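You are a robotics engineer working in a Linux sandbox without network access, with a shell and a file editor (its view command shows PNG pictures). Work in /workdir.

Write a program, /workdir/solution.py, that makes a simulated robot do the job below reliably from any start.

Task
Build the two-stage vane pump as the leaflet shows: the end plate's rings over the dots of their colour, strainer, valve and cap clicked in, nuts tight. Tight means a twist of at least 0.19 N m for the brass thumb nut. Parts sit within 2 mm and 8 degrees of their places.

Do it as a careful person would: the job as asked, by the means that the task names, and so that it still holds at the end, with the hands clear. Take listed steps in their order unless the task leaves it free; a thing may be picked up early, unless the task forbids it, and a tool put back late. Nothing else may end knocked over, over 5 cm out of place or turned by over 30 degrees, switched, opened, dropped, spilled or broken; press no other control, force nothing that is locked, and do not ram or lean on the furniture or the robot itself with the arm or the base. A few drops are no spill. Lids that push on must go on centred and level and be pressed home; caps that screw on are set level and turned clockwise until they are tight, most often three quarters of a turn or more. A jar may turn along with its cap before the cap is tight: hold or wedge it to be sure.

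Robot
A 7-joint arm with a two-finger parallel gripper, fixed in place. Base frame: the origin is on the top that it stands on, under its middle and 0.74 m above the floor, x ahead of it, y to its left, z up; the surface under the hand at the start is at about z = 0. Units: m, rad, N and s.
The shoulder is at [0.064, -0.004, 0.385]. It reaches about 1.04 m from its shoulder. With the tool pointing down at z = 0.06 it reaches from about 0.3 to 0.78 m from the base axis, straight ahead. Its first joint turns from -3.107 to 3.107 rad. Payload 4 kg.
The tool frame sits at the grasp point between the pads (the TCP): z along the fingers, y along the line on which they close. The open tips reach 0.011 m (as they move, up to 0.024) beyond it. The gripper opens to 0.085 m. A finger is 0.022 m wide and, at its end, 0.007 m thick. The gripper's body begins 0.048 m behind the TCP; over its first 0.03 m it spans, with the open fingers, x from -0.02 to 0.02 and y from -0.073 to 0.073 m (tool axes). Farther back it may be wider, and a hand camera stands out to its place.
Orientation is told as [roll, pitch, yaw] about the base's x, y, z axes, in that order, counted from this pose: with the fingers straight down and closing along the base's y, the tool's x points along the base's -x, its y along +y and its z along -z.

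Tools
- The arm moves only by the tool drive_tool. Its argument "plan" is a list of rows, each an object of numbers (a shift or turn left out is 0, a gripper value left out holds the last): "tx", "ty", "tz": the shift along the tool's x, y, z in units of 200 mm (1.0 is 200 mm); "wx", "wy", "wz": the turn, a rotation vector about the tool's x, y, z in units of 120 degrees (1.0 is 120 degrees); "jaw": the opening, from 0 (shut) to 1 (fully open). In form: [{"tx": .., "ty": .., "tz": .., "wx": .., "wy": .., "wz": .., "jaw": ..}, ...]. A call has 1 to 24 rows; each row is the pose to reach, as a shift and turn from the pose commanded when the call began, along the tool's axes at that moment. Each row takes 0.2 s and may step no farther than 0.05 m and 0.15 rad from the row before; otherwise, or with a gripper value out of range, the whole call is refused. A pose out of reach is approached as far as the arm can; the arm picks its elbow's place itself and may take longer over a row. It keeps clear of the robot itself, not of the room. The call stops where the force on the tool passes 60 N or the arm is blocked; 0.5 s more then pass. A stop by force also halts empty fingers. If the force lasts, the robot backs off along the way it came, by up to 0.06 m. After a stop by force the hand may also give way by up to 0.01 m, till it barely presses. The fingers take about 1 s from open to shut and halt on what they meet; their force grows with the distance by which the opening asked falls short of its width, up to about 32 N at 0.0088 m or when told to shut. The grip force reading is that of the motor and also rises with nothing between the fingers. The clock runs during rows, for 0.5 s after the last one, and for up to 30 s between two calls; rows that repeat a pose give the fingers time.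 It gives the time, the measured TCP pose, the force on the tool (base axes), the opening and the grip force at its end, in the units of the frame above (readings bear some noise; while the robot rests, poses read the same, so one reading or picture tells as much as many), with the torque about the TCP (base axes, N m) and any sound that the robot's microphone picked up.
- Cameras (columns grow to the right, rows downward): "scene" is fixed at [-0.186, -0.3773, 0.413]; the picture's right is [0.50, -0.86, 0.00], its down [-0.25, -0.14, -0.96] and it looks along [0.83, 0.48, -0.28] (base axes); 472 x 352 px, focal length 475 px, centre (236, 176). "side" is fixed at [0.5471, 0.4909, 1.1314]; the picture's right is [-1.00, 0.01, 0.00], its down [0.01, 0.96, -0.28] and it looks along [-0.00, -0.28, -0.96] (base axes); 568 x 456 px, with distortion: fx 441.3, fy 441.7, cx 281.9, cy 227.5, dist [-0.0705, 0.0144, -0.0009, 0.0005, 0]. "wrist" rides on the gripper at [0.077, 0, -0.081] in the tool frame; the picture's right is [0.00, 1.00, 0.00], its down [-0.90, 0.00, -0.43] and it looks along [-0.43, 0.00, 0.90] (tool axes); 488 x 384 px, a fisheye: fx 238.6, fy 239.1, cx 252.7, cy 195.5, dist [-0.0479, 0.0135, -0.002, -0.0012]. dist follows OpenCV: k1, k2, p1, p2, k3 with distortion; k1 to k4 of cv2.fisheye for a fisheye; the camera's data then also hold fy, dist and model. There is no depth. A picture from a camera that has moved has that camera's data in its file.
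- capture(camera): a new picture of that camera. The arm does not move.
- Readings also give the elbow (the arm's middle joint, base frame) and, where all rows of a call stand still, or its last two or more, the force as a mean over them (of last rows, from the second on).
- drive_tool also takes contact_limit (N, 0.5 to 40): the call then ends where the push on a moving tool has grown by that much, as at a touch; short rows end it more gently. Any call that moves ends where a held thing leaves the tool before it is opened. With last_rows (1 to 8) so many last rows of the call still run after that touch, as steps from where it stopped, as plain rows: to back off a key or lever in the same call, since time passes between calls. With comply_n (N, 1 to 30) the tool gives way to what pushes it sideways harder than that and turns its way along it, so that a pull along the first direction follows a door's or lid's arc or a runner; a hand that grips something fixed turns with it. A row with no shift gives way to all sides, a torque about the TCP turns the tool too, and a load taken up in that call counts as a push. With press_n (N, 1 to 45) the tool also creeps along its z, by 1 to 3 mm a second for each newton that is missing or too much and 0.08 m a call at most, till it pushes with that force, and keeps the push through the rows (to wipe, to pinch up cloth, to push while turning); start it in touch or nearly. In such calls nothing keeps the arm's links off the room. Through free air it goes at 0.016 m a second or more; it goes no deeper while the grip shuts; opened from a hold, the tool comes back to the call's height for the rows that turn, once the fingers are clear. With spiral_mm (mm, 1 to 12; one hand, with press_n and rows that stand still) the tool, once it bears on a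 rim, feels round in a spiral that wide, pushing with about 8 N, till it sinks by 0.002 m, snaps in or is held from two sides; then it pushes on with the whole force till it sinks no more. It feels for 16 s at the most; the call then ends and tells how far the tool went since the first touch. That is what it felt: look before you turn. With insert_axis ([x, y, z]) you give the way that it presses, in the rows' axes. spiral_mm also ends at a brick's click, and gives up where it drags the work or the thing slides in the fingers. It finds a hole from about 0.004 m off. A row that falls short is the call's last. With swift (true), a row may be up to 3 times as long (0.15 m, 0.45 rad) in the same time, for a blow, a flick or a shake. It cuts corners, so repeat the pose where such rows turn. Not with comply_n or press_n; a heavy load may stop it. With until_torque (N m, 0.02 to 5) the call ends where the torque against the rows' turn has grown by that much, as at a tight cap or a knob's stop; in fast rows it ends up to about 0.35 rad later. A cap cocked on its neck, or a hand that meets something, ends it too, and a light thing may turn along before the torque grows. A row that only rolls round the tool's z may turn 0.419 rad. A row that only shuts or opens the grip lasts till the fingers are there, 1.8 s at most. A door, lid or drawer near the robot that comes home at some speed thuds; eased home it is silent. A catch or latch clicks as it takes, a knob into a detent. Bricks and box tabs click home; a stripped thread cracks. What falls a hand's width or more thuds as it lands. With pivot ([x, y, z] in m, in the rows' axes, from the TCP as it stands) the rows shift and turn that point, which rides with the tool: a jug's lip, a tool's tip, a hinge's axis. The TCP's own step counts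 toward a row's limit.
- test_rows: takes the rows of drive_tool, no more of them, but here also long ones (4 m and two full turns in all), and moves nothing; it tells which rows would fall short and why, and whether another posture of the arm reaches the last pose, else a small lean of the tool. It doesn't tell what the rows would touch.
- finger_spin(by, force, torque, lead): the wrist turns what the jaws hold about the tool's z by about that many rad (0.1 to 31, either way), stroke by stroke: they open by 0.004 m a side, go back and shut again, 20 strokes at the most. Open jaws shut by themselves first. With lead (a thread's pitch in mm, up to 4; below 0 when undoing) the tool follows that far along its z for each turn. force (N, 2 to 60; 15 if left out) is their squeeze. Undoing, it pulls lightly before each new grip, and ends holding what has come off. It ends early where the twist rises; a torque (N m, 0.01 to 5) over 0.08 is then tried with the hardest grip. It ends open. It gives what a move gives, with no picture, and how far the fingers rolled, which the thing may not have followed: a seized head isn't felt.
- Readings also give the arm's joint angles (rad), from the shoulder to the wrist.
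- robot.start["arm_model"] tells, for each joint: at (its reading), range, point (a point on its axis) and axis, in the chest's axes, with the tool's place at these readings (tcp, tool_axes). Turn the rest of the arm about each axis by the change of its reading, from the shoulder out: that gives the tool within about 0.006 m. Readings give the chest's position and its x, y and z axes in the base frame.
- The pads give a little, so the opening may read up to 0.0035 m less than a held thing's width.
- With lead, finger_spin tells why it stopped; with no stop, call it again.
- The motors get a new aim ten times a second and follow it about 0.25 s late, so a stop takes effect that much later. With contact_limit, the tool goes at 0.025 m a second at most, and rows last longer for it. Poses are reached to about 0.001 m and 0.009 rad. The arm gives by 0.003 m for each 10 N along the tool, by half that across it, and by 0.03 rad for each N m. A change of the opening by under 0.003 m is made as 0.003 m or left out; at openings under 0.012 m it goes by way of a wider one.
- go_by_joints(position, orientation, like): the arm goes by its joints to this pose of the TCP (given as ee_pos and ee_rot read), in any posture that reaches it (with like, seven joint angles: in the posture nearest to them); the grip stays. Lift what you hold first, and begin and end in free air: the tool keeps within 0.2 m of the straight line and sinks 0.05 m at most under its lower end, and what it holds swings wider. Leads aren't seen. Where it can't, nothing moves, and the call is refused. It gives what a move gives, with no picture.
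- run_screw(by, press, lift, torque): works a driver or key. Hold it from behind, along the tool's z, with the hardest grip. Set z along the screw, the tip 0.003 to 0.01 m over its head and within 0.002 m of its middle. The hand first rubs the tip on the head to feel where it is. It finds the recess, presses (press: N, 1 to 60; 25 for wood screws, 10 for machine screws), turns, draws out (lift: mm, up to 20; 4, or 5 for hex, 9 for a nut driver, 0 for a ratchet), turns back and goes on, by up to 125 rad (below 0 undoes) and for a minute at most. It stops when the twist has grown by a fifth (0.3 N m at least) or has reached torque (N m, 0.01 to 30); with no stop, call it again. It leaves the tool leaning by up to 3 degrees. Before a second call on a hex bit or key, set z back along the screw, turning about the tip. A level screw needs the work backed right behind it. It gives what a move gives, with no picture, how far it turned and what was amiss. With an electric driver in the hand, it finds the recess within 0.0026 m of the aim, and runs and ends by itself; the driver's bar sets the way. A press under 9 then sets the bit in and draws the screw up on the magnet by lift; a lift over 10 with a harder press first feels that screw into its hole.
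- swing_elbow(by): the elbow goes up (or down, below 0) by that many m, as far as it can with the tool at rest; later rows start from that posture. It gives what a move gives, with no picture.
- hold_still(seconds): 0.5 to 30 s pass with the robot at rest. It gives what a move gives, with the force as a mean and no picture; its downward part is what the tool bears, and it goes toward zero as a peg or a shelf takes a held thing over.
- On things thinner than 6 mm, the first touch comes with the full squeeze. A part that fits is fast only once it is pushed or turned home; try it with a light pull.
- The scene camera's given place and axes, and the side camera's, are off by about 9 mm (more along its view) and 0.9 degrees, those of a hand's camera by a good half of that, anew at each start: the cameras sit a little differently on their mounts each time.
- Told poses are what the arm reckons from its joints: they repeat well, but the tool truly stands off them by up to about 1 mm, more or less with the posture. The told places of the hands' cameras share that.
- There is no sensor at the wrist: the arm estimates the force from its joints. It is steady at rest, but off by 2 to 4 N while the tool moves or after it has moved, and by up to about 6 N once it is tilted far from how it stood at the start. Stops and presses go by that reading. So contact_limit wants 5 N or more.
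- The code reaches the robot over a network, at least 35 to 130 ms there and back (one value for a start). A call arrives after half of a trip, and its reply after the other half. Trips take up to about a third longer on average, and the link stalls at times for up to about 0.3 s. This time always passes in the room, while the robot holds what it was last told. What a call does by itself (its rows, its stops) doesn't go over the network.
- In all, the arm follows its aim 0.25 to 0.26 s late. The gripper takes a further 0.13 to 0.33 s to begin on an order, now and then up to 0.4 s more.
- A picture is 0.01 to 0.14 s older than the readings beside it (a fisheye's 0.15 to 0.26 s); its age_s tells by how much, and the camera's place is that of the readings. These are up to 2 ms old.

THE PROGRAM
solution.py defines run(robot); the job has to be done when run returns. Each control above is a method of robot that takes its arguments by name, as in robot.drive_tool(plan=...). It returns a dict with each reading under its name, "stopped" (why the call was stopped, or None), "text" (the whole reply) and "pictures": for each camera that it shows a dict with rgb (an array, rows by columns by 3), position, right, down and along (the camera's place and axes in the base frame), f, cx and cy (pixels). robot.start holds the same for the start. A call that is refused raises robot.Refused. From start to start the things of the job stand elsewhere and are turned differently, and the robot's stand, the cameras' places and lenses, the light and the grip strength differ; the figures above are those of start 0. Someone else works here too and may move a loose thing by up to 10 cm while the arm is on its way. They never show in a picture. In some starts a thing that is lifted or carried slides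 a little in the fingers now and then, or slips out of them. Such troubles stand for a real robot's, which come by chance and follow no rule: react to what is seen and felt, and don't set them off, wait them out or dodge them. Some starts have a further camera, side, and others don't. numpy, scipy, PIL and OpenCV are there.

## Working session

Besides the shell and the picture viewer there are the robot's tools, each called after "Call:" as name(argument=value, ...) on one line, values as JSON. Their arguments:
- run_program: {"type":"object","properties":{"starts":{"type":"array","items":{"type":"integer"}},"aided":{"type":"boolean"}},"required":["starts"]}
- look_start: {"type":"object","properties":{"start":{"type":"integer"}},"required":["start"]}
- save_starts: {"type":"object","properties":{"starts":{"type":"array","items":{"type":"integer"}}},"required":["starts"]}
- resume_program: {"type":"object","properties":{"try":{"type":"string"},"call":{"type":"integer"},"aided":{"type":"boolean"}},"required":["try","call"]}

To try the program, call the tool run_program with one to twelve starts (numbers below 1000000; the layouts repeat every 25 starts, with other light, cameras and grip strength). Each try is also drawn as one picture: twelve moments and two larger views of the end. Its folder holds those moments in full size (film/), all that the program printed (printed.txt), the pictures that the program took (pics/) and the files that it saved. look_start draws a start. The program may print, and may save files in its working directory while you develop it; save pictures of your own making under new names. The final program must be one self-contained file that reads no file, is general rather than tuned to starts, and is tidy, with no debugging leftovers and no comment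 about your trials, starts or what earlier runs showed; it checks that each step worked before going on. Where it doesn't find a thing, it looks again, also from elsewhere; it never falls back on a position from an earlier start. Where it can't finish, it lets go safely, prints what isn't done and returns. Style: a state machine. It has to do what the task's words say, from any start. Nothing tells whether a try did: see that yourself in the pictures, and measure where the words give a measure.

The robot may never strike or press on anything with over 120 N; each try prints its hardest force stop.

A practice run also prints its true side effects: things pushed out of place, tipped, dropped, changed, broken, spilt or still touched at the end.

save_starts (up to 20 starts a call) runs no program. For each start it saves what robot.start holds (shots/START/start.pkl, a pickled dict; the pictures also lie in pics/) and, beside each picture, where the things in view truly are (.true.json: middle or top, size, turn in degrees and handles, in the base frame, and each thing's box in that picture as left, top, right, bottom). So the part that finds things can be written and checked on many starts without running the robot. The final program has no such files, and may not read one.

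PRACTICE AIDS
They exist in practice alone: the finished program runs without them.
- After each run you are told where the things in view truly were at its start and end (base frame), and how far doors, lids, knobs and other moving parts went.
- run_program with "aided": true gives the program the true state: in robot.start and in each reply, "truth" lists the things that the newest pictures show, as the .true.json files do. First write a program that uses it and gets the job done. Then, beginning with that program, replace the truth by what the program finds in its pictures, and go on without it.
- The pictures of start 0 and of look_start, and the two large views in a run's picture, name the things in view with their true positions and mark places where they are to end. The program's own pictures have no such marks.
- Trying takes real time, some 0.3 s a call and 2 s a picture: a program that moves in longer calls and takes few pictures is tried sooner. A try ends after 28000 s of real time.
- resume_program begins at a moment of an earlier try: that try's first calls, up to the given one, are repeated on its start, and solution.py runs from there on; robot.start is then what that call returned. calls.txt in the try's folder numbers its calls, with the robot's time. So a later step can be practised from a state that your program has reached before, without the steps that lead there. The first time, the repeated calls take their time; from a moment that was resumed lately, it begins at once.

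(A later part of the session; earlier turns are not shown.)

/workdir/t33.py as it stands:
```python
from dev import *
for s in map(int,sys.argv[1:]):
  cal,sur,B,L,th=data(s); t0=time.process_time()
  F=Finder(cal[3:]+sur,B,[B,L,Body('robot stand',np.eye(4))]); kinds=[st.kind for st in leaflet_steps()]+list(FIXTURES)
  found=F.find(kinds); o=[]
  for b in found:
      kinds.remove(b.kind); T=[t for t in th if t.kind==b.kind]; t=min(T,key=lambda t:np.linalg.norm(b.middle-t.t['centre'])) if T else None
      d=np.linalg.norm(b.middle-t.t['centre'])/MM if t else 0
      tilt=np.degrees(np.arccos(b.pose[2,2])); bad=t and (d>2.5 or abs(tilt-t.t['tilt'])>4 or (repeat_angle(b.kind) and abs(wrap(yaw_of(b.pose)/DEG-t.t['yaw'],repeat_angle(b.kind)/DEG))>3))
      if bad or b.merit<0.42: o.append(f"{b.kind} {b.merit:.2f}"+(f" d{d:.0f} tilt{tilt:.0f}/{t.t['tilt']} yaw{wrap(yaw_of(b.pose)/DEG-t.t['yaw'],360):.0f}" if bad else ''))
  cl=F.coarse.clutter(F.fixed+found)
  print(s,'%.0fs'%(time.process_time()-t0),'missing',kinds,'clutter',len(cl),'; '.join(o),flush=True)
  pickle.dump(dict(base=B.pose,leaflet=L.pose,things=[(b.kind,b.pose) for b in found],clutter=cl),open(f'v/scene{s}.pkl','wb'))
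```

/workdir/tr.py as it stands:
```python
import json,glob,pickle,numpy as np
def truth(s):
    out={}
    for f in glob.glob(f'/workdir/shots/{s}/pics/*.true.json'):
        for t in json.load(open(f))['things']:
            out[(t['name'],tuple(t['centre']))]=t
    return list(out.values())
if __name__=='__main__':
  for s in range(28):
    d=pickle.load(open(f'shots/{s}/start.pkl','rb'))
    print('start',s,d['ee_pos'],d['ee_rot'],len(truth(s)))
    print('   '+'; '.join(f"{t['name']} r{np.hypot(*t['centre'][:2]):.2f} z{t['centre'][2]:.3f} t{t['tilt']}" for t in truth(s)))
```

```bash
cd /workdir && cat src/h_plan.py; cat dev.py; cat mk.py
```

```text
# ---------------------------------------------------------------------------------------------
# Clearance and routes
# ---------------------------------------------------------------------------------------------

class Room:
    """The obstacles at one moment, as a cloud of points over the bench's top."""

    def __init__(self, bodies, floor, clutter=()):
        self.points = np.vstack([body.skin for body in bodies] + list(clutter))
        self.bodies, self.floor, self.shafts = bodies, floor, {}
        self.middles = np.array([body.middle for body in bodies])
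        self.spans = np.array([body.shape.span for body in bodies])
        self.tall = [body for body in bodies if body.kind == "leaflet"]

    def distance(self, points, reach=20 * MM):
        """How far each of some points is from the nearest body, up to a reach."""
        centre, least = points.mean(axis=0), np.full(len(points), reach)
        reach += np.linalg.norm(points - centre, axis=1).max()
        near = np.linalg.norm(self.middles - centre, axis=1) < self.spans + reach
        for body in itertools.compress(self.bodies, near):
            least = np.minimum(least, body.distance(points))
        return least

    def around(self, body, reach=20 * MM):
        """The distance from a body to the nearest obstacle, up to a reach."""
        near = np.sum((self.points - body.middle) ** 2, axis=1) < (body.shape.span + reach) ** 2
        return body.distance(self.points[near]).min(initial=reach)

    def hand_clearance(self, tool, gap, reach=20 * MM):
        """The distance from the hand to the nearest obstacle, up to a reach."""
        points = carry(inverse(tool), self.points)
        points[:, 1] = np.abs(points[:, 1])
        least = self.distance(carry(tool, tip_corners(gap)), reach).min()
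        for body in hand_bodies(round(gap, 3))[:4]:
            local = carry(inverse(body.pose), points)
            low = min(block.low for block in body.shape.solids)
            near = (np.all(np.abs(local[:, :2]) < body.shape.half + reach, axis=1)
                    & (local[:, 2] > low - reach) & (local[:, 2] < body.shape.height + reach))
            least = body.shape.distance(local[near]).min(initial=least)
        return min(least, carry(tool, hand_corners(round(gap, 3)))[:, 2].min() - self.floor)

    def arm_is_clear(self, joints):
        elbow, wrist, _ = arm_at(joints)
        bones = np.linspace(elbow, wrist, 10)
        return (wrist[2] > self.floor + 0.1
                and all(body.distance(bones).min() > 0.07 for body in self.tall))

    def is_free(self, tool, gap, margin, load=None):
        """Whether the hand, and a body that it holds (given in the tool frame), are clear."""
        if load and self.around(Body(load.kind, tool @ load.pose), 2 * margin) < margin:
            return False
        return self.hand_clearance(tool, gap, 2 * margin) >= margin

    def allows(self, tool, gap, margin, load=None):
        joints = joints_for(tool)
        return (joints is not None and self.arm_is_clear(joints)
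                and self.is_free(tool, gap, margin, load))

    def has_shaft(self, tool, gaps, height, margin):
        """Whether the hand can go straight up from a pose at each of some openings."""
        key = (tool.round(4).tobytes(), gaps, height, margin)
        if key not in self.shafts:
            rises = (tip_allowance(margin), height, *np.arange(10 * MM, height, 15 * MM))
            self.shafts[key] = all(self.allows(shift(z=rise) @ tool, gap, margin)
                                   for rise in rises for gap in gaps)
        return self.shafts[key]


def tip_allowance(margin):
    """How much less room than a margin will do under the fingertips."""
    return max(margin - TIP_CLEAR + 0.3 * MM, 0)


def tip_corners(gap):
    return np.array([(x, side * (gap / 2 + thick), tip_reach(gap)) for side in (-1, 1)
                     for x in (-PAD_HALF_WIDTH, PAD_HALF_WIDTH) for thick in (0, 7 * MM)])


@lru_cache(maxsize=None)
def hand_corners(gap):
    return np.vstack([carry(body.pose, raised(block.at + block.half * sign * np.ones((2, 1)),
                                              [block.low, block.high]))
                      for body in hand_bodies(gap) for block in body.shape.solids
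                      for sign in itertools.product((-1, 1), repeat=2)])


def routes(start, goal):
    """Lists of poses that lead from a start to a goal, the shortest first."""
    def lifted(pose, height):
        return shift(z=max(0, height - pose[2, 3])) @ pose

    def parked(pose, distance):
        angle = bearing(place_of(pose))
        return tool_pose(around_shoulder(angle, distance, 0.3), angle)

    def ways_out(pose):
        yield []
        yield [lifted(pose, 0.2)]
        yield [pose @ shift(z=-0.08)]
        for height in (0.14, 0.24):
            high = lifted(pose, height)
            yield [high, tool_pose(place_of(high), np.arctan2(-pose[0, 1], pose[1, 1]) + np.pi)]

    yield [goal]
    for height in (0.14, 0.2, 0.28, 0.36):
        yield [lifted(start, height), goal]
        yield [lifted(goal, height), goal]
        yield [lifted(start, height), lifted(goal, height), goal]
    middles = [[], *([parked(end, far)] for far in (0.42, 0.3) for end in (start, goal)),
               [parked(start, 0.36), parked(goal, 0.36)]]
    yield from sorted((first + middle + last[::-1] + [goal] for first, middle, last
                       in itertools.product(ways_out(start), middles, ways_out(goal))), key=len)


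def leg_is_free(room, start, joints, end, gap, load):
    """Whether one leg of a route stays clear; its margin grows with the distance from its ends."""
    def margin_at(tool):
        return min(30 * MM, 1 * MM + 0.3 * min(apart(tool, start), apart(tool, end)))

    if is_straight(start, end):
        return all(room.allows(pose, gap, min(6 * MM, margin_at(pose)), load)
                   for pose in between(start, end, 15 * MM))
    last = joints_for(end)
    count = 4 + int(np.abs(last - joints).max() * 8 + apart(start, end) / (30 * MM))
    line = np.linspace(place_of(start), place_of(end), 20)
    for part in spread(count, 1, least=1):
        posture = joints + part * (last - joints)
        tool = arm_at(posture)[2]
        strays = (np.linalg.norm(line - place_of(tool), axis=1).min() > 0.16
                  or tool[2, 3] < line[:, 2].min() - 0.035)
        if strays or not (room.arm_is_clear(posture) and room.is_free(tool, gap, margin_at(tool), load)):
            return False
    return True


def free_routes(room, start, joints, goal, gap, load=None):
    known = {}

    def is_free(start, joints, end):
        key = start.tobytes(), end.tobytes()
        if key not in known:
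            known[key] = (joints_for(end) is not None
                          and leg_is_free(room, start, joints, end, gap, load))
        return known[key]

    for route in routes(start, goal):
        route = [pose for pose, before in zip(route, [start] + route) if not np.allclose(pose, before)]
        postures = itertools.chain([joints], map(joints_for, route))
        if all(is_free(*leg) for leg in zip([start] + route, postures, route)):
            yield route


# ---------------------------------------------------------------------------------------------
# Grasps
# ---------------------------------------------------------------------------------------------

HOVER = 55 * MM            # the hand stands so far over a grasp while it looks
TIP_CLEAR = 1.2 * MM       # the fingertips keep so far over what a part rests on
LEANS = np.array([0, 10, -10, 17, -17, 25, -25, 30, -30, 38, -38, 45, -45, 52, 60, 65]) * DEG
TURNS = np.arange(24) * 15 * DEG


@dataclass(frozen=True)
class Care:
    """What a grasp has to meet."""
    margin: float       # the room round the hand
    sideways: float     # the most that it leans out of the arm's plane (a sine)
    cover: float        # the least share of the part's grip zone that is between the pads
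    skew: float = 0.0   # how far the closing jaws may have to turn a vane

    def suits(self, tool):
        across = heading(bearing(place_of(tool)) + np.pi / 2)
        return abs(tool[:2, 2] @ across) <= self.sideways and joints_for(tool) is not None


CARES = (Care(2.5 * MM, 0.45, 0.25), Care(2.5 * MM, 1.0, 0.25), Care(1 * MM, 1.0, 0.25, 12 * DEG),
         Care(1 * MM, 0.45, 0.05), Care(1 * MM, 1.0, 0.05, 12 * DEG))


@dataclass
class Goal:
    """Where a held part is let go.

    On its way down the part meets its guide when it is a stroke above that pose.  The fingers
    stay above the deck.  The pose may be turned by multiples of the repeat angle (0: by any).
    """
    pose: np.ndarray
    deck: float
    stroke: float = 0.0
    repeat: float = 0.0
    lean: float = 67 * DEG      # the most that the hand may lean there
    on_pump: bool = False
    spun: bool = False          # the part must lie on the tool's axis


@dataclass
class Transfer:
    """A way to take a part and put it down: hold is the part's pose in the tool frame."""
    source: np.ndarray
    hold: np.ndarray
    width: float
    opening: float
    target: np.ndarray
    goal: Goal


@dataclass
class Drag:
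    """A way to draw a stator nearer with the shut fingers in its bore."""
    hook: np.ndarray            # the tool's pose in the bore, relative to the stator's place
    way: np.ndarray


def closings(part, care):
    """The tool yaws at which level jaws fit a part, each with the part's width there."""
    axes, size = part.pose[:3, :3], np.append(2 * part.shape.half, part.shape.height)
    yaws = np.arctan2(axes[1], axes[0])
    if part.kind in ROUND and abs(axes[2, 2]) > 0.85:
        return [(yaws[2 if is_askew(part) else 0] + angle, size[0]) for angle in TURNS]
    if part.kind in ROUND:
        return [(yaws[2] + k * np.pi / 2, size[2 * (k % 2)]) for k in range(4)]
    skews = (0, care.skew, -care.skew) if care.skew and part.kind in VANES else (0,)
    return [(yaws[k] + angle + skew, size[k])
            for k in range(3) if abs(axes[2, k]) < 0.3 and size[k] < FULL_GAP - 15 * MM
            for angle in (-np.pi / 2, np.pi / 2) for skew in skews]


def grip_zone(kind, endwise):
    """Points of a part that the pads ought to cover."""
    shape = SHAPES[kind]
    half = np.minimum(shape.half, 4 * MM) * (endwise or kind not in ROUND)
    band = np.array(GRIP_BAND[kind]) * MM if kind in GRIP_BAND and not endwise else (0, shape.height)
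    heights = np.linspace(*band, 30)
    return np.array(list(itertools.product(*(np.linspace(-h, h, 5) for h in half), heights)))


def holds(room, part, tool, width, target, goal, care):
    """Holds with the tool turned as given, those that cover most of the grip zone first."""
    zone = grip_zone(part.kind, abs(tool[:3, 1] @ part.pose[:3, 2]) > 0.7)
    centred = inverse(moved_to(tool, carry(part.pose, zone.mean(axis=0)))) @ part.pose
    zone, tip = carry(centred, zone), tip_reach(width)
    sides = np.array([0] if goal.spun else [0, -2, 2, -4, 4, -6, 6, -8, 8, -9, 9, -10, 10]) * MM
    depths = np.arange(-12, 20, 0.5) * MM
    across = np.abs(zone[:, 0] - sides[:, None]) < PAD_HALF_WIDTH - 1.5 * MM
    bite = depths - zone[:, 2, None]
    along = (bite > (1.5 * MM if part.kind in ROUND else 0)) & (bite < 24 * MM)
    cover = across.astype(float) @ along / len(zone)
    offsets = np.stack(np.broadcast_arrays(sides[:, None], 0.0, depths - tip), -1)
    for pose, level in ((part.pose, part.bottom), (target, goal.deck)):
        corners = carry(pose @ inverse(centred), offsets[:, :, None] + tip_corners(width))
        cover[corners[..., 2].min(axis=2) < level + TIP_CLEAR] = 0
        good = cover > care.cover
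        if good.any():
            clear = room.distance(corners[good].reshape(-1, 3) + tip_allowance(care.margin) * UP)
            cover[good] *= clear.reshape(good.sum(), -1).min(axis=1) >= care.margin
    found = []
    for row, side, places in zip(cover, sides, offsets):
        best = row.argmax()
        found += [(row[k] * (1 - 20 * abs(side)), shift(*-places[k]) @ centred)
                  for k in range(best, max(best - 20, -1), -6)
                  if row[k] > max(care.cover, 0.4 * row[best])]
    return [hold for _, hold in sorted(found, key=lambda f: -f[0])[:12]]


def squared(kind, hold):
    """A hold after the closing jaws have turned the part flat against them."""
    across, middle = hold[1, :3], SHAPES[kind].middle
    flat = across * (1, 1, 0) if kind in ROUND and abs(across[2]) < 0.7 else np.round(across)
    return hold @ shift(*middle) @ turn(*np.cross(flat, across)) @ shift(*-middle)


def turnings(part, goal, reference, care):
    """The ways to turn a part into a goal's attitude about the jaws' line, the easiest first.

    Each is the tool's pose at the part, the part's width, the part and its pose at the goal.
    At the goal the camera is best on the side of the reference yaw.
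    """
    found = []
    poses = [part.pose] + ([] if part.kind in ONE_WAY_UP else [flipped(part.kind, part.pose)])
    for (yaw, width), lean in itertools.product(closings(part, care), LEANS):
        tool = tool_pose(part.middle, yaw, lean) @ shift(z=-15 * MM)
        if not care.suits(tool):
            continue
        hold = inverse(tool) @ part.pose
        effort = (0.1 * strain(joints_for(tool))
                  + 3 * np.linalg.norm(turn_of(inverse(hold) @ squared(part.kind, hold))))
        for pose in poses:
            up = tool[:3, :3].T @ pose[:3, :3] @ goal.pose[2, :3]
            last_lean = np.arctan2(up[0], -up[2])
            if abs(up[1]) > 0.3 or abs(last_lean) > goal.lean:
                continue
            first = tool_pose((0, 0, 0), reference, last_lean) @ inverse(tool) @ pose
            first = yaw_of(first @ inverse(goal.pose))
            for angle in TURNS:
                miss = wrap(first + angle, goal.repeat) if goal.repeat else 0.0
                if abs(miss) <= 7.5 * DEG:
                    cost = (abs(lean) + abs(last_lean) + 0.5 * (lean ** 2 + last_lean ** 2)
                            + 0.5 * abs(wrap(angle, np.pi)) + 0.05 * abs(wrap(angle)) + effort)
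                    found.append((cost, tool, width, pose, first + angle - miss))
    middle = carry(goal.pose, part.shape.middle)
    for _, tool, width, pose, spin in sorted(found, key=lambda f: f[0]):
        target = shift(*middle) @ turn(z=spin) @ shift(*-middle) @ goal.pose
        yield tool, width, Body(part.kind, pose), target


def plan_transfer(room, part, goal, reference, care):
    """The easiest grasp that has room at the part, at the goal and between them, or None."""
    blocked, tries = set(), 0
    for tool, width, held, target in turnings(part, goal, reference, care):
        arrival = target @ inverse(held.pose) @ tool
        here, there = tool.tobytes(), (*arrival[:3, :2].round(2).flat, round(tool[2, 0], 2))
        if here in blocked or there in blocked or not care.suits(arrival):
            continue
        cramped = {here, there}
        for hold in holds(room, held, tool, width, target, goal, care):
            first, last = held.pose @ inverse(hold), target @ inverse(hold)
            opening = next((gap for gap in (width + 18 * MM, width + 8 * MM)
                            if room.has_shaft(first, (gap, width), HOVER, care.margin)), None)
            arrives = room.has_shaft(last, (width + 8 * MM, width), goal.stroke + 30 * MM, care.margin)
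            cramped -= {opening and here, arrives and there}
            if opening and arrives:
                first, last = shift(z=HOVER) @ first, shift(z=goal.stroke + 20 * MM) @ last
                if any(free_routes(room, first, joints_for(first), last, width, Body(part.kind, hold))):
                    return Transfer(held.pose, hold, width, opening, target, goal)
                tries += 10
                break
        blocked |= cramped
        tries += not cramped
        if tries > 60:
            break
    return None


def free_spots(room, part, base, count=5):
    """Spots within easy reach where a part can be put down, the best first."""
    spots = plan_grid((-0.36, -0.16), (0.36, 0.14), 20 * MM).reshape(-1, 2)
    spots = carry(base.pose, raised(spots, 0.0))
    spots[:, 2] = room.floor
    free = cKDTree(room.points[:, :2]).query(spots[:, :2])[0] - part.shape.radius
    reach = np.linalg.norm(spots[:, :2] - SHOULDER[:2], axis=1)
    cost = (4 * np.maximum(0.07 - free, 0) + 2 * np.maximum(np.abs(reach - 0.48) - 0.08, 0)
            + 0.1 * np.linalg.norm(spots - part.middle, axis=1))
    chosen = []
    for index in np.argsort(cost):
        if (len(chosen) < count and free[index] > 15 * MM
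                and all(np.linalg.norm(spots[index] - other) > 50 * MM for other in chosen)):
            chosen.append(spots[index])
    return chosen


def staging_goals(room, part, base, hops):
    """Goals on the bench after which a part can be stood up within so many hops, this included."""
    spots = free_spots(room, part, base)
    if attitude(part) != INVERTED:
        for spot in spots:
            yield Goal(shift(*spot), room.floor)
    if attitude(part) != STANDING and hops > 1:
        for spot, angle in itertools.product(spots, np.array([0, 180, 45, -45, 90, -90]) * DEG):
            pose = part.pose if attitude(part) == LYING else turn(y=-np.pi / 2)
            pose = turn(z=bearing(spot) + angle - np.arctan2(-pose[1, 2], -pose[0, 2])) @ pose
            yield Goal(resting(part.kind, pose, spot), room.floor, repeat=2 * np.pi)
    if attitude(part) == INVERTED and hops > 2:
        for spot in spots:
            yield Goal(resting(part.kind, turn(x=np.pi), spot), room.floor)


def hooks(room, part, care):
    """The tool's poses, relative to a stator's place, with the shut fingers in its bore."""
    bore, depth = shift(*part.middle[:2], part.bottom), 13 * MM
    low_corner = shift(PAD_HALF_WIDTH, 0, -tip_reach(0.0))
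    for angle in np.array([0, 20, -20, 40, -40]) * DEG:
        yaw = bearing(part.middle) + angle
        for lean in LEANS[LEANS >= 0]:
            place = np.append(heading(yaw) * (depth * np.tan(lean) - 12 * MM), part.shape.height - depth)
            hook = tool_pose(place, yaw, lean) @ low_corner
            if lean < 55 * DEG and room.has_shaft(bore @ hook, (0.0,), HOVER, care.margin):
                yield hook
                break


def drags(room, part, care):
    """The ways to draw a stator that stands far off towards the robot, the best first."""
    if "stator" not in part.kind or attitude(part) != STANDING or is_askew(part):
        return
    away, bore = bearing(part.middle), np.append(part.middle[:2], part.bottom)
    ways = [np.append(-length * heading(away + angle * DEG), 0)
            for length in np.arange(0.03, 0.25, 0.03) for angle in range(-75, 76, 15)]
    ways = sorted((way for way in ways if outreach(bore + way) > 0.62),
                  key=lambda way: outreach(bore + way) + 0.3 * np.linalg.norm(way))
    for hook, way in itertools.product(hooks(room, part, care), ways):
        if all(room.around(Body(part.kind, step @ part.pose)) > 8 * MM
               and room.allows(step @ shift(*bore) @ hook, 0.0, care.margin)
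               for step in between(np.eye(4), shift(*way), 10 * MM)):
            yield Drag(hook, way)
import glob,pickle,sys,time,importlib
for f in sorted(glob.glob('/workdir/src/[a-w]_*.py')): exec(compile(open(f).read(),f,'exec'))
from sheet import sheet
from tr import truth
def start_camera(d):
    am=d['arm_model']; tool=shift(*d['ee_pos']); tool[:3,:3]=Rotation.from_matrix(np.array(am['tool_axes']).T).as_matrix()
    return Camera(d['pictures']['wrist'],tool)
def draw(view,bodies,scale=3,crop=None,others=True,gamma=0.8):
    im=cv2.resize((255*unpacked(view.image)[...,::-1]**gamma).astype(np.uint8),None,fx=scale,fy=scale,interpolation=cv2.INTER_CUBIC)
    allp=[]
    for b in bodies:
        P,_=view.edge_points(b,[o for o in bodies if o is not b] if others else ())
        if len(P)==0: continue
        uv=(view.project(carry(b.pose,P))+0.5)*scale-0.5; allp.append(uv)
        for u,v in uv: cv2.circle(im,(int(round(u)),int(round(v))),1 if scale>2.5 else 0,(255,0,255),-1)
    if crop is not None:
        c=(view.project(bodies[0].middle)*scale).astype(int); h=int(crop*scale)
        im=np.pad(im,((h,h),(h,h),(0,0))); c=np.clip(c,0,np.array(im.shape[1::-1])-2*h); im=im[c[1]:c[1]+2*h,c[0]:c[0]+2*h]
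    return im
def ortho(view,pose,w,h,res=0.2,z=0):
    X,Y=np.meshgrid(np.arange(-w/2,w/2,res),-np.arange(-h/2,h/2,res))
    P=carry(pose,np.stack([X,Y,X*0+z],-1)*MM); uv=view.project(P).astype('f4')
    return (255*np.clip(cv2.remap(unpacked(view.image),uv,None,cv2.INTER_CUBIC),0,1)[...,::-1]**0.7).astype(np.uint8)
import json
BASES=json.load(open('/workdir/bases.json'))
def load(s,run='007'):
    d=pickle.load(open(f'/workdir/runs/{run}_start{s}/data.pkl','rb')); cam=start_camera(d['start'])
    vs={}
    for x in d['views']:
        v=View(cam,x['pic'],x['gap']); v.name=x['name']; v.joints=x['joints']; vs[x['name']]=v
    tr={}
    for x in d['views']:
        for t in x.get('truth') or []: tr[(t['name'],tuple(t['centre']))]=t
    return cam,vs,list(tr.values())
def dimfit(obs,make,dims,sig,reaches=(3,2,2,1.5,1.5),pose_sig=(3,3,3,1,1,1),others=()):
    """obs: list of [view, pose]; each gets its own pose correction. dims: dict"""
    keys=[k for k in dims if sig.get(k,0)>0]; dims=dict(dims); d0=dict(dims)
    ps=np.array(pose_sig)*np.repeat([MM,DEG],3); acc=np.zeros((len(obs),6))
    for reach in reaches:
        S=make(**dims); Sd=[make(**{**dims,k:dims[k]+1e-3}) for k in keys]
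        J=[];r=[];w=[]
        for i,(v,T) in enumerate(obs):
            eye=carry(inverse(T),v.eye); P,t=S.edges(eye); seen=~S.hides(P,eye); seen[seen]=v.sees(carry(T,P[seen]),others)
            C=inverse(v.pose)@T; px,n=pixels_and_normals(v.camera,C,P[seen],t[seen]); st,g=v.edge_steps(px,n,reach)
            Ji=np.zeros((len(px),len(keys)+6*len(obs)))
            for j,s in enumerate(Sd):
                Q=s.edges(eye)[0]
                if len(Q)==len(P): Ji[:,j]=((v.camera.project(carry(C,Q[seen]))-px)*n).sum(1)*1e3*sig[keys[j]]
            for j in range(6): Ji[:,len(keys)+6*i+j]=((v.camera.project(carry(C@nudge(np.eye(6)[j]*ps[j]*1e-3),P[seen]))-px)*n).sum(1)*1e3
            J.append(Ji);r.append(st);w.append(g)
        J=np.vstack(J);r=np.hstack(r);w=np.hstack(w); x=np.zeros(J.shape[1]); cur=np.r_[[(dims[k]-d0[k])/sig[k] for k in keys],acc.ravel()]
        for c in np.array([.8,.5,.35,.3])*reach:
            W=w/(1+((r-J@x)/c)**2)**2; H=J.T@(J*W[:,None])+np.eye(len(x)); x=np.linalg.solve(H,J.T@(W*r)-cur)
        for j,k in enumerate(keys): dims[k]+=x[j]*sig[k]
        for i,o in enumerate(obs):
            dx=x[len(keys)+6*i:][:6]; acc[i]+=dx; o[1]=o[1]@nudge(dx*ps)
    sup=(w*np.exp(-.5*((r-J@x)/.6)**2)).mean()
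    return dims,sup
MOUNT0=nudge(np.r_[np.array([-3.76,-0.61,-9.2])*MM,np.array([-0.46,0.53,-0.29])*DEG])
def close0(name,cam=None):
    if cam is None:
        cam=start_camera(pickle.load(open('/workdir/shots/0/start.pkl','rb'))); cam.mount=cam.told_mount@MOUNT0
    d=pickle.load(open(f'/workdir/runs/005_start0/{name}.pkl','rb')); v=View(cam,d['pic'],0.085); v.name=name; v.truth=d['truth']; return v
def gridded(im,w,h,res,every=10):
    im=im.copy()
    for k in range(-20,21):
        x=int(round((w/2+k*every)/res)); y=int(round((h/2+k*every)/res))
        if 0<=x<im.shape[1]: im[:6 if k else 14,x]=(0,255,255); im[-6 if k else -14:,x]=(0,255,255)
        if 0<=y<im.shape[0]: im[y,:6 if k else 14]=(0,255,255); im[y,-6 if k else -14:]=(0,255,255)
    return im
def shape_named(k): return SHAPES[k]
class _U(pickle.Unpickler):
    def find_class(s,m,n): return globals()[n] if m=='<run_path>' else super().find_class(m,n)
def state(f):
    name,d=_U(open(f,'rb')).load(); a=Assembler.__new__(Assembler); a.__dict__.update(d); a.say=print; a.state=name; return a
np.set_printoptions(precision=2,suppress=True,linewidth=200)
exec(open('/workdir/x_aid.py').read().split('def _find_base')[0])
def data(s):
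    """calibrated camera, views, base, leaflet, truth bodies from the newest collecting run of a start"""
    f=sorted(glob.glob(f'/workdir/runs/0[1-9][0-9]_start{s}/data.pkl'))[-1]; d=pickle.load(open(f,'rb'))
    cam=Camera.__new__(Camera); cam.__dict__.update(d['cam'])
    def mk(w):
        T=w['tool']@cam.told_mount; v=View(cam,dict(rgb=w['image'],position=T[:3,3],right=T[:3,0],down=T[:3,1],along=T[:3,2]),w['gap']); return v
    if not d.get('recal'):
        B=Body('base',d['base']); calibrate(B,[mk(w) for w in d['cal']+d['sur']]); d['base']=B.pose; d['cam']=cam.__dict__; d['recal']=True
        L=Body('leaflet',d['leaflet']); refine(L,[mk(w) for w in d['sur']],[B],doubt=(5,5,0,0,0,2)); d['leaflet']=L.pose; pickle.dump(d,open(f,'wb'))
    th=[]
    for t in d['truth']:
        b=from_truth(t,d['base'][2,3])
        if b: b.t=t; th.append(b)
    return [mk(w) for w in d['cal']],[mk(w) for w in d['sur']],Body('base',d['base']),Body('leaflet',d['leaflet']),th
def pics(run):
    """the wrist views that a run took"""
    s=int(run.split('start')[1]); out=[]; cam=None
    for f in sorted(glob.glob(f'/workdir/runs/{run}/pics/*_wrist.png')):
        j=json.load(open(f[:-4]+'.json')); j['rgb']=cv2.imread(f)[...,::-1]
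        if cam is None: cam=start_camera(pickle.load(open(f'/workdir/shots/{s}/start.pkl','rb')))
        out.append(View(cam,j,0.0853))
    return out

SETS=[0,1,2,3,4,5,6,8,9,10,11,12,13,14,16,18,20,23]

def unsmall(w,cam=None):
    if cam is None: cam=Camera.__new__(Camera); cam.__dict__.update(w['cam'])
    T=w['tool']@cam.told_mount; return View(cam,dict(rgb=w['image'],position=T[:3,3],right=T[:3,0],down=T[:3,1],along=T[:3,2]),w['gap'])
def kept(f):
    d=pickle.load(open(f,'rb')); return unsmall(d['view']),Body(*d['part']),[Body(*o) for o in d['others']],d['expected']
import glob,sys,symtable,builtins,re
# usage: mk.py [extra files]  -> solution.py ; with no extras the "# dev" lines are left out
src=''.join(open(f).read() for f in sorted(glob.glob('/workdir/src/[a-w]_*.py')))
if len(sys.argv)==1: src=''.join(l for l in src.splitlines(True) if not l.rstrip().endswith('# dev'))
for f in sys.argv[1:]: src+='\n'+open(f).read()
open('/workdir/solution.py','w').write(src.rstrip()+'\n')
top=symtable.symtable(src,'s','exec'); known={s.get_name() for s in top.get_symbols() if s.is_assigned() or s.is_imported() or s.is_namespace()}|set(dir(builtins))
def walk(t):
    for s in t.get_symbols():
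        if s.is_global() and s.is_referenced() and s.get_name() not in known: print('UNDEFINED',s.get_name(),'in',t.get_name())
    for c in t.get_children(): walk(c)
walk(top)
defs=set(re.findall(r'def (\w+)',src))|set(re.findall(r'\.(\w+)(?=[\w., \[\]]*=[^=])',src))|set(re.findall(r'^    (\w+):',src,re.M))
for n in set(re.findall(r'(?:self|arm|bench)\.(\w+)',src))-defs-{'__dict__'}: print('ATTR?',n)
```

```bash
cd /workdir && cat x_dev.py; cat an.py; export OMP_NUM_THREADS=1 OPENBLAS_NUM_THREADS=1; ls v | head -50
```

```text
import pickle,os,time,traceback,json
np.set_printoptions(precision=2,suppress=True,linewidth=200)
MAXCALLS=1500; LEGS=open('legs.txt','w'); LOG=open('log.txt','w'); T0=time.time()
class Counted:
    def __init__(s,robot,n=0): s.r=robot; s.n=n; s.start=robot.start; s.Refused=robot.Refused; s.truth={}; s.all={}; s.last=robot.start; s.cpu=time.process_time(); s.limit=n+MAXCALLS
    def __getattr__(s,k):
        f=getattr(s.r,k)
        def call(**a):
            o=f(**a); s.n+=1
            if k=='go_by_joints': print('   route-leg %.1fs'%(o['clock']-s.last['clock']-(time.process_time()-s.cpu)),np.array(o['joint angles'])-s.last['joint angles'],'miss %.2f'%np.abs(np.array(o['joint angles'])-a['like']).max(),file=LEGS,flush=True)
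            if 'joint angles' in o: s.last=o; s.cpu=time.process_time()
            if s.n>s.limit: raise SystemError("call limit")
            if k=='capture' and o.get('truth'): s.truth=o['truth']; s.all.update({(t['name'],tuple(t['centre'])):t for t in s.truth})
            return o
        return call
def _say(self,*a): print(f"   [{self.robot.n} {self.arm.reply['clock']:.0f}s]",*a,file=LOG,flush=True)
def _entering(self,state):
    print(f"{state.__name__} [{self.robot.n} {self.arm.reply['clock']:.0f}s real {time.time()-T0:.0f} cpu {time.process_time():.0f}]",self.steps[0].kind if self.steps else '',file=LOG,flush=True)
    os.makedirs('st',exist_ok=True); r=self.robot; self.robot=self.arm.robot=None
    pickle.dump((state.__name__,{k:v for k,v in self.__dict__.items() if k not in('cal_views','views','exp')}|{'views':[]}),open(f'st/{r.n}.pkl','wb')); self.robot=self.arm.robot=r
def _extra(self):
    skip=('clock','ee_','ft_','finger_','joint','elbow','chest','mean force')
    return ' | '.join(l for l in self.arm.reply['text'].split('\n') if not l.startswith(skip))
NAMES={'steel spacer':'spacer','inlet strainer':'strainer','exhaust valve':'valve','shaft cap':'cap','brass thumb nut':'nut'}
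def true_of(self,p):
    T=[t for t in self.robot.truth or [] if NAMES.get(t['name'],t['name'])==p.kind]
    if not T: return ''
    t=min(T,key=lambda t:np.linalg.norm(p.middle-t['centre'])); return 'true%s tilt %s'%(((t['centre']-p.middle)/MM).round(1),t['tilt'])
def _keep(self,view,name,fit,expected,merit=None):
    p=self.part; F=view.tool if name=='hand' else self.base.pose; e=Body(p.kind,expected)
    self.say(name,p.kind,'sup %.2f n %d'%(fit.support,fit.count),'' if merit is None else 'merit %.2f'%merit,((p.middle-e.middle)@F[:3,:3]/MM).round(1),(turn_of(p.pose@inverse(expected))@F[:3,:3]/DEG).round(1),true_of(self,p))
    os.makedirs('k',exist_ok=True)
    pickle.dump(dict(view=small(view),part=(p.kind,p.pose),expected=expected,base=self.base.pose,truth=self.robot.truth,others=[(b.kind,b.pose) for b in self.others(p)]),open(f'k/{self.robot.n:04d}_{name}_{p.kind.replace(" ","_")}.pkl','wb'))
def _offset(self):
    e=(self.arm.tool@self.hold); t=self.transfer.target; return ((place_of(e)-place_of(t))@self.base.pose[:3,:3]/MM).round(1)
def _surveyed(self,views):
    want=[s.kind for s in self.steps]+list(FIXTURES)
    for b in self.things: want.remove(b.kind)
    self.say('surveyed',len(views),'missing',want,[f'{b.kind} {b.merit:.2f} {attitude(b)}' for b in self.things if b.merit<0.4 and b.kind!='plate rest' or attitude(b)!=STANDING and b.kind not in('valve','strainer')])
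    pickle.dump(dict(views=[small(v) for v in views],base=self.base.pose,leaflet=self.leaflet.pose,built=[(b.kind,b.pose) for b in self.built],things=[(b.kind,b.pose) for b in self.things],clutter=self.clutter[0],truth=list(self.robot.all.values())),open(f'sur{self.surveys}.pkl','wb')); self.robot.all={}
def _negative(self,view):
    if not self.steps: return
    b=Body(self.steps[0].kind,self.seat_of(self.steps[0])); o=self.others(); fit=refine(b,[view],o,doubt=(0.5,0.5,2,0,0,2))
    self.say('empty',b.kind,'sup %.2f n %d merit %.2f'%(fit.support,fit.count,fit.support*likeness(b,[view],o)))
Assembler.negative=_negative; Assembler.offset=_offset; Assembler.surveyed=_surveyed
def small(view): return dict(image=view.raw,tool=view.tool,gap=view.gap,cam=dict(view.camera.__dict__))
Assembler.say=_say; Assembler.entering=_entering; Assembler.extra=_extra; Assembler.keep=_keep
Shape.__reduce__=lambda s: (shape_named,(next(k for k,v in SHAPES.items() if v is s),))
def shape_named(k): return SHAPES[k]
def run(robot):
    register()
    res=json.load(open('/workdir/resume.json')) if os.path.exists('/workdir/resume.json') else None
    try:
        if res and robot.start['clock']>0:
            name,d=pickle.load(open(f"/workdir/runs/{res[0]}/st/{res[1]}.pkl",'rb'))
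            a=Assembler.__new__(Assembler); a.__dict__.update(d); a.robot=a.arm.robot=Counted(robot,res[1])
            if len(res)>2: exec(res[2])
            a.run(getattr(a,res[3] if len(res)>3 else name))
        else:
            a=Assembler(Counted(robot)); a.run()
    except Exception:
        traceback.print_exc(file=LOG); LOG.flush(); print('EXC',traceback.format_exc().strip().split('\n')[-1])

_vinit=View.__init__
def _vi(self,camera,picture,gap): _vinit(self,camera,picture,gap); self.raw=picture['rgb']
View.__init__=_vi
import sys,glob,re
import numpy as np
def nums(s): return [float(x) for x in re.findall(r'-?\d+\.?\d*',s)]
for d in sorted(glob.glob(f'/workdir/runs/{sys.argv[1]}*'),key=lambda d:int(d.split('start')[1])):
    try: L=open(d+'/log.txt').read().split('\n')
    except OSError: continue
    out=[]; kind=''; last=''
    for l in L:
        m=re.match(r'(\w+) \[(\d+) (\d+)s real (\d+) cpu (\d+)\] ?(.*)',l)
        if m:
            kind=m[6]; last=m
            if m[1] in('put_away','make_room','drag','move_on'): out.append(f'{m[1]}@{m[2]}')
            continue
        m=re.match(r'\s+\[(\d+) \d+s\] (.*)',l)
        if not m:
            if l.strip(): out.append(l.strip()[:110])
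            continue
        n,t=m[1],re.sub(' +',' ',m[2]); B=[nums(b) for b in re.findall(r'\[([^\]]*)\]',t)]
        if t.startswith('TROUBLE'): out.append(f'\n   !!{n} '+t[8:].replace('stopped in row','row')[:130]+';')
        elif t.startswith('spiral'): out.append(f'spiral@{n} {kind} {B[0][2]:.0f}')
        elif t.startswith('press') and 'snap' not in t: out.append(f'nosnap@{n} {kind} {B[0]}')
        elif t.startswith('touch'): out.append(f'touch@{n} {kind} {nums(t)[0]:.1f}')
        elif t.startswith('set down') and abs(nums(t)[0])>2: out.append(f'setdown@{n} {kind} {nums(t)[0]:.1f}')
        elif t.startswith('drawn'): out.append(t[:100])
        elif t.startswith('surveyed') and ('missing []' not in t or 'inverted' in t or 'lying' in t): out.append(t[:140])
        elif t.startswith(('hover','hand','seat','empty')):
            sup=float(re.search(r'sup (\S+)',t)[1]); me=re.search(r'merit (\S+)',t); me=float(me[1]) if me else None
            if t.startswith('empty'):
                if me>0.08: out.append(f'{t}')
                continue
            big=np.abs(B[0]).max()>2.5 or np.abs(B[1]).max()>(8 if t.startswith('hover') else 4)
            tr=len(B)>2 and 3.5<np.linalg.norm(B[2])<40
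            if big or tr or sup<0.35 or (me is not None and me<(0.28 if t.startswith('hover') else 0.15)): out.append(f'<{n} '+t.replace('. ',' ').replace('.]',']')+'>')
    print(d.split('_')[-1],f'{last[1]} calls {last[2]} {last[3]}s real {last[4]} left: {last[6] or "-"} |',' '.join(out)[:int(sys.argv[2]) if len(sys.argv)>2 else 1500])
a.png
b.png
kv.png
leaf0.png
leaf1.png
leaf2.png
leaf3.png
leaf4.png
leaf5.png
leaf6.png
o0.txt
o3.txt
p1.txt
p2.txt
r0.pkl
r1.pkl
s0_scene.png
s0_side.png
s0_wrist.png
scene0.pkl
scene1.pkl
scene10.pkl
scene11.pkl
scene12.pkl
scene13.pkl
scene14.pkl
scene16.pkl
scene18.pkl
scene2.pkl
scene20.pkl
scene23.pkl
scene3.pkl
scene4.pkl
scene5.pkl
scene6.pkl
scene8.pkl
scene9.pkl
sides0.png
sides12.png
sides18.png
sides24.png
sides6.png
```

```bash
cd /workdir && export OMP_NUM_THREADS=1 OPENBLAS_NUM_THREADS=1; (timeout 560 python3 t33.py 0 1 2 3 4 5 6 8 9 > v/p1.txt 2>&1 &) ; timeout 560 python3 t33.py 10 11 12 13 14 16 18 20 23 > v/p2.txt 2>&1; sleep 10; cat v/p1.txt v/p2.txt | cut -c1-260
```

```text
0 76s missing [] clutter 5852 plate rest 0.29; short rotor 0.66 d3 tilt0/0 yaw-0; short vane 0.65 d2 tilt0/0 yaw7; tall vane 0.47 d2 tilt0/0 yaw176; spacer 0.36
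1 76s missing [] clutter 5380 plate rest 0.32; short vane 0.62 d1 tilt0/0 yaw-174; cap 0.41; tall vane 0.40 d2 tilt0/0 yaw170
2 65s missing [] clutter 6188 plate rest 0.33
3 66s missing [] clutter 6820 plate rest 0.31; short vane 0.58 d1 tilt0/0 yaw-7; nut 0.57 d81 tilt0/0 yaw-43; tall vane 0.50 d2 tilt0/0 yaw4; spacer 0.36
4 71s missing [] clutter 5907 plate rest 0.29; cap 0.50 d2 tilt6/0 yaw-153; tall vane 0.44 d2 tilt0/0 yaw176; tall vane 0.39 d2 tilt0/0 yaw175
5 62s missing [] clutter 6019 plate rest 0.33
6 70s missing [] clutter 5930 plate rest 0.31; nut 0.67 d297 tilt0/0 yaw-12; strainer 0.60 d3 tilt90/90 yaw163; short vane 0.55 d2 tilt0/0 yaw177; valve 0.55 d3 tilt90/90 yaw125; tall vane 0.47 d3 tilt0/0 yaw175; cap 0.37 d3 tilt6/0 yaw15
10 73s missing [] clutter 5720 plate rest 0.28; nut 0.63 d364 tilt0/0 yaw-17; short vane 0.62 d2 tilt0/0 yaw-4; short vane 0.56 d2 tilt0/0 yaw175; tall vane 0.52 d2 tilt0/0 yaw176
11 72s missing [] clutter 5808 plate rest 0.32; short vane 0.62 d1 tilt0/0 yaw-175; nut 0.56 d3 tilt0/0 yaw-108; short vane 0.54 d2 tilt0/0 yaw-12; tall vane 0.48 d2 tilt0/0 yaw-173; tall vane 0.43 d2 tilt0/0 yaw-175; spacer 0.41
12 71s missing [] clutter 6040 plate rest 0.25; tall vane 0.40 d1 tilt0/0 yaw-174; spacer 0.33; spacer 0.32; tall vane 0.30 d3 tilt0/0 yaw-157
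13 67s missing [] clutter 5901 plate rest 0.32; nut 0.67 d307 tilt0/0 yaw-171; short vane 0.66 d2 tilt0/0 yaw-4; short vane 0.64 d2 tilt0/0 yaw-7; tall vane 0.43 d2 tilt0/0 yaw173
14 68s missing [] clutter 5882 plate rest 0.28; short vane 0.63 d1 tilt0/0 yaw-176; nut 0.63 d420 tilt0/0 yaw16
16 70s missing [] clutter 5946 plate rest 0.32; nut 0.64 d380 tilt0/0 yaw-15; tall vane 0.46 d2 tilt0/0 yaw167
18 73s missing [] clutter 5980 plate rest 0.33; tall rotor 0.58 d3 tilt0/0 yaw-0; short vane 0.57 d1 tilt0/0 yaw-176; tall vane 0.41
```

```bash
cd /workdir && pkill -f t33.py; ls resume.json 2>&1; python3 mk.py x_tab.py x_dev.py; free -m
```

```text
ls: cannot access 'resume.json': No such file or directory
ATTR? astype
               total        used        free      shared  buff/cache   available
Mem:            3984         350        3412          13         446        3634
Swap:              0           0           0
```

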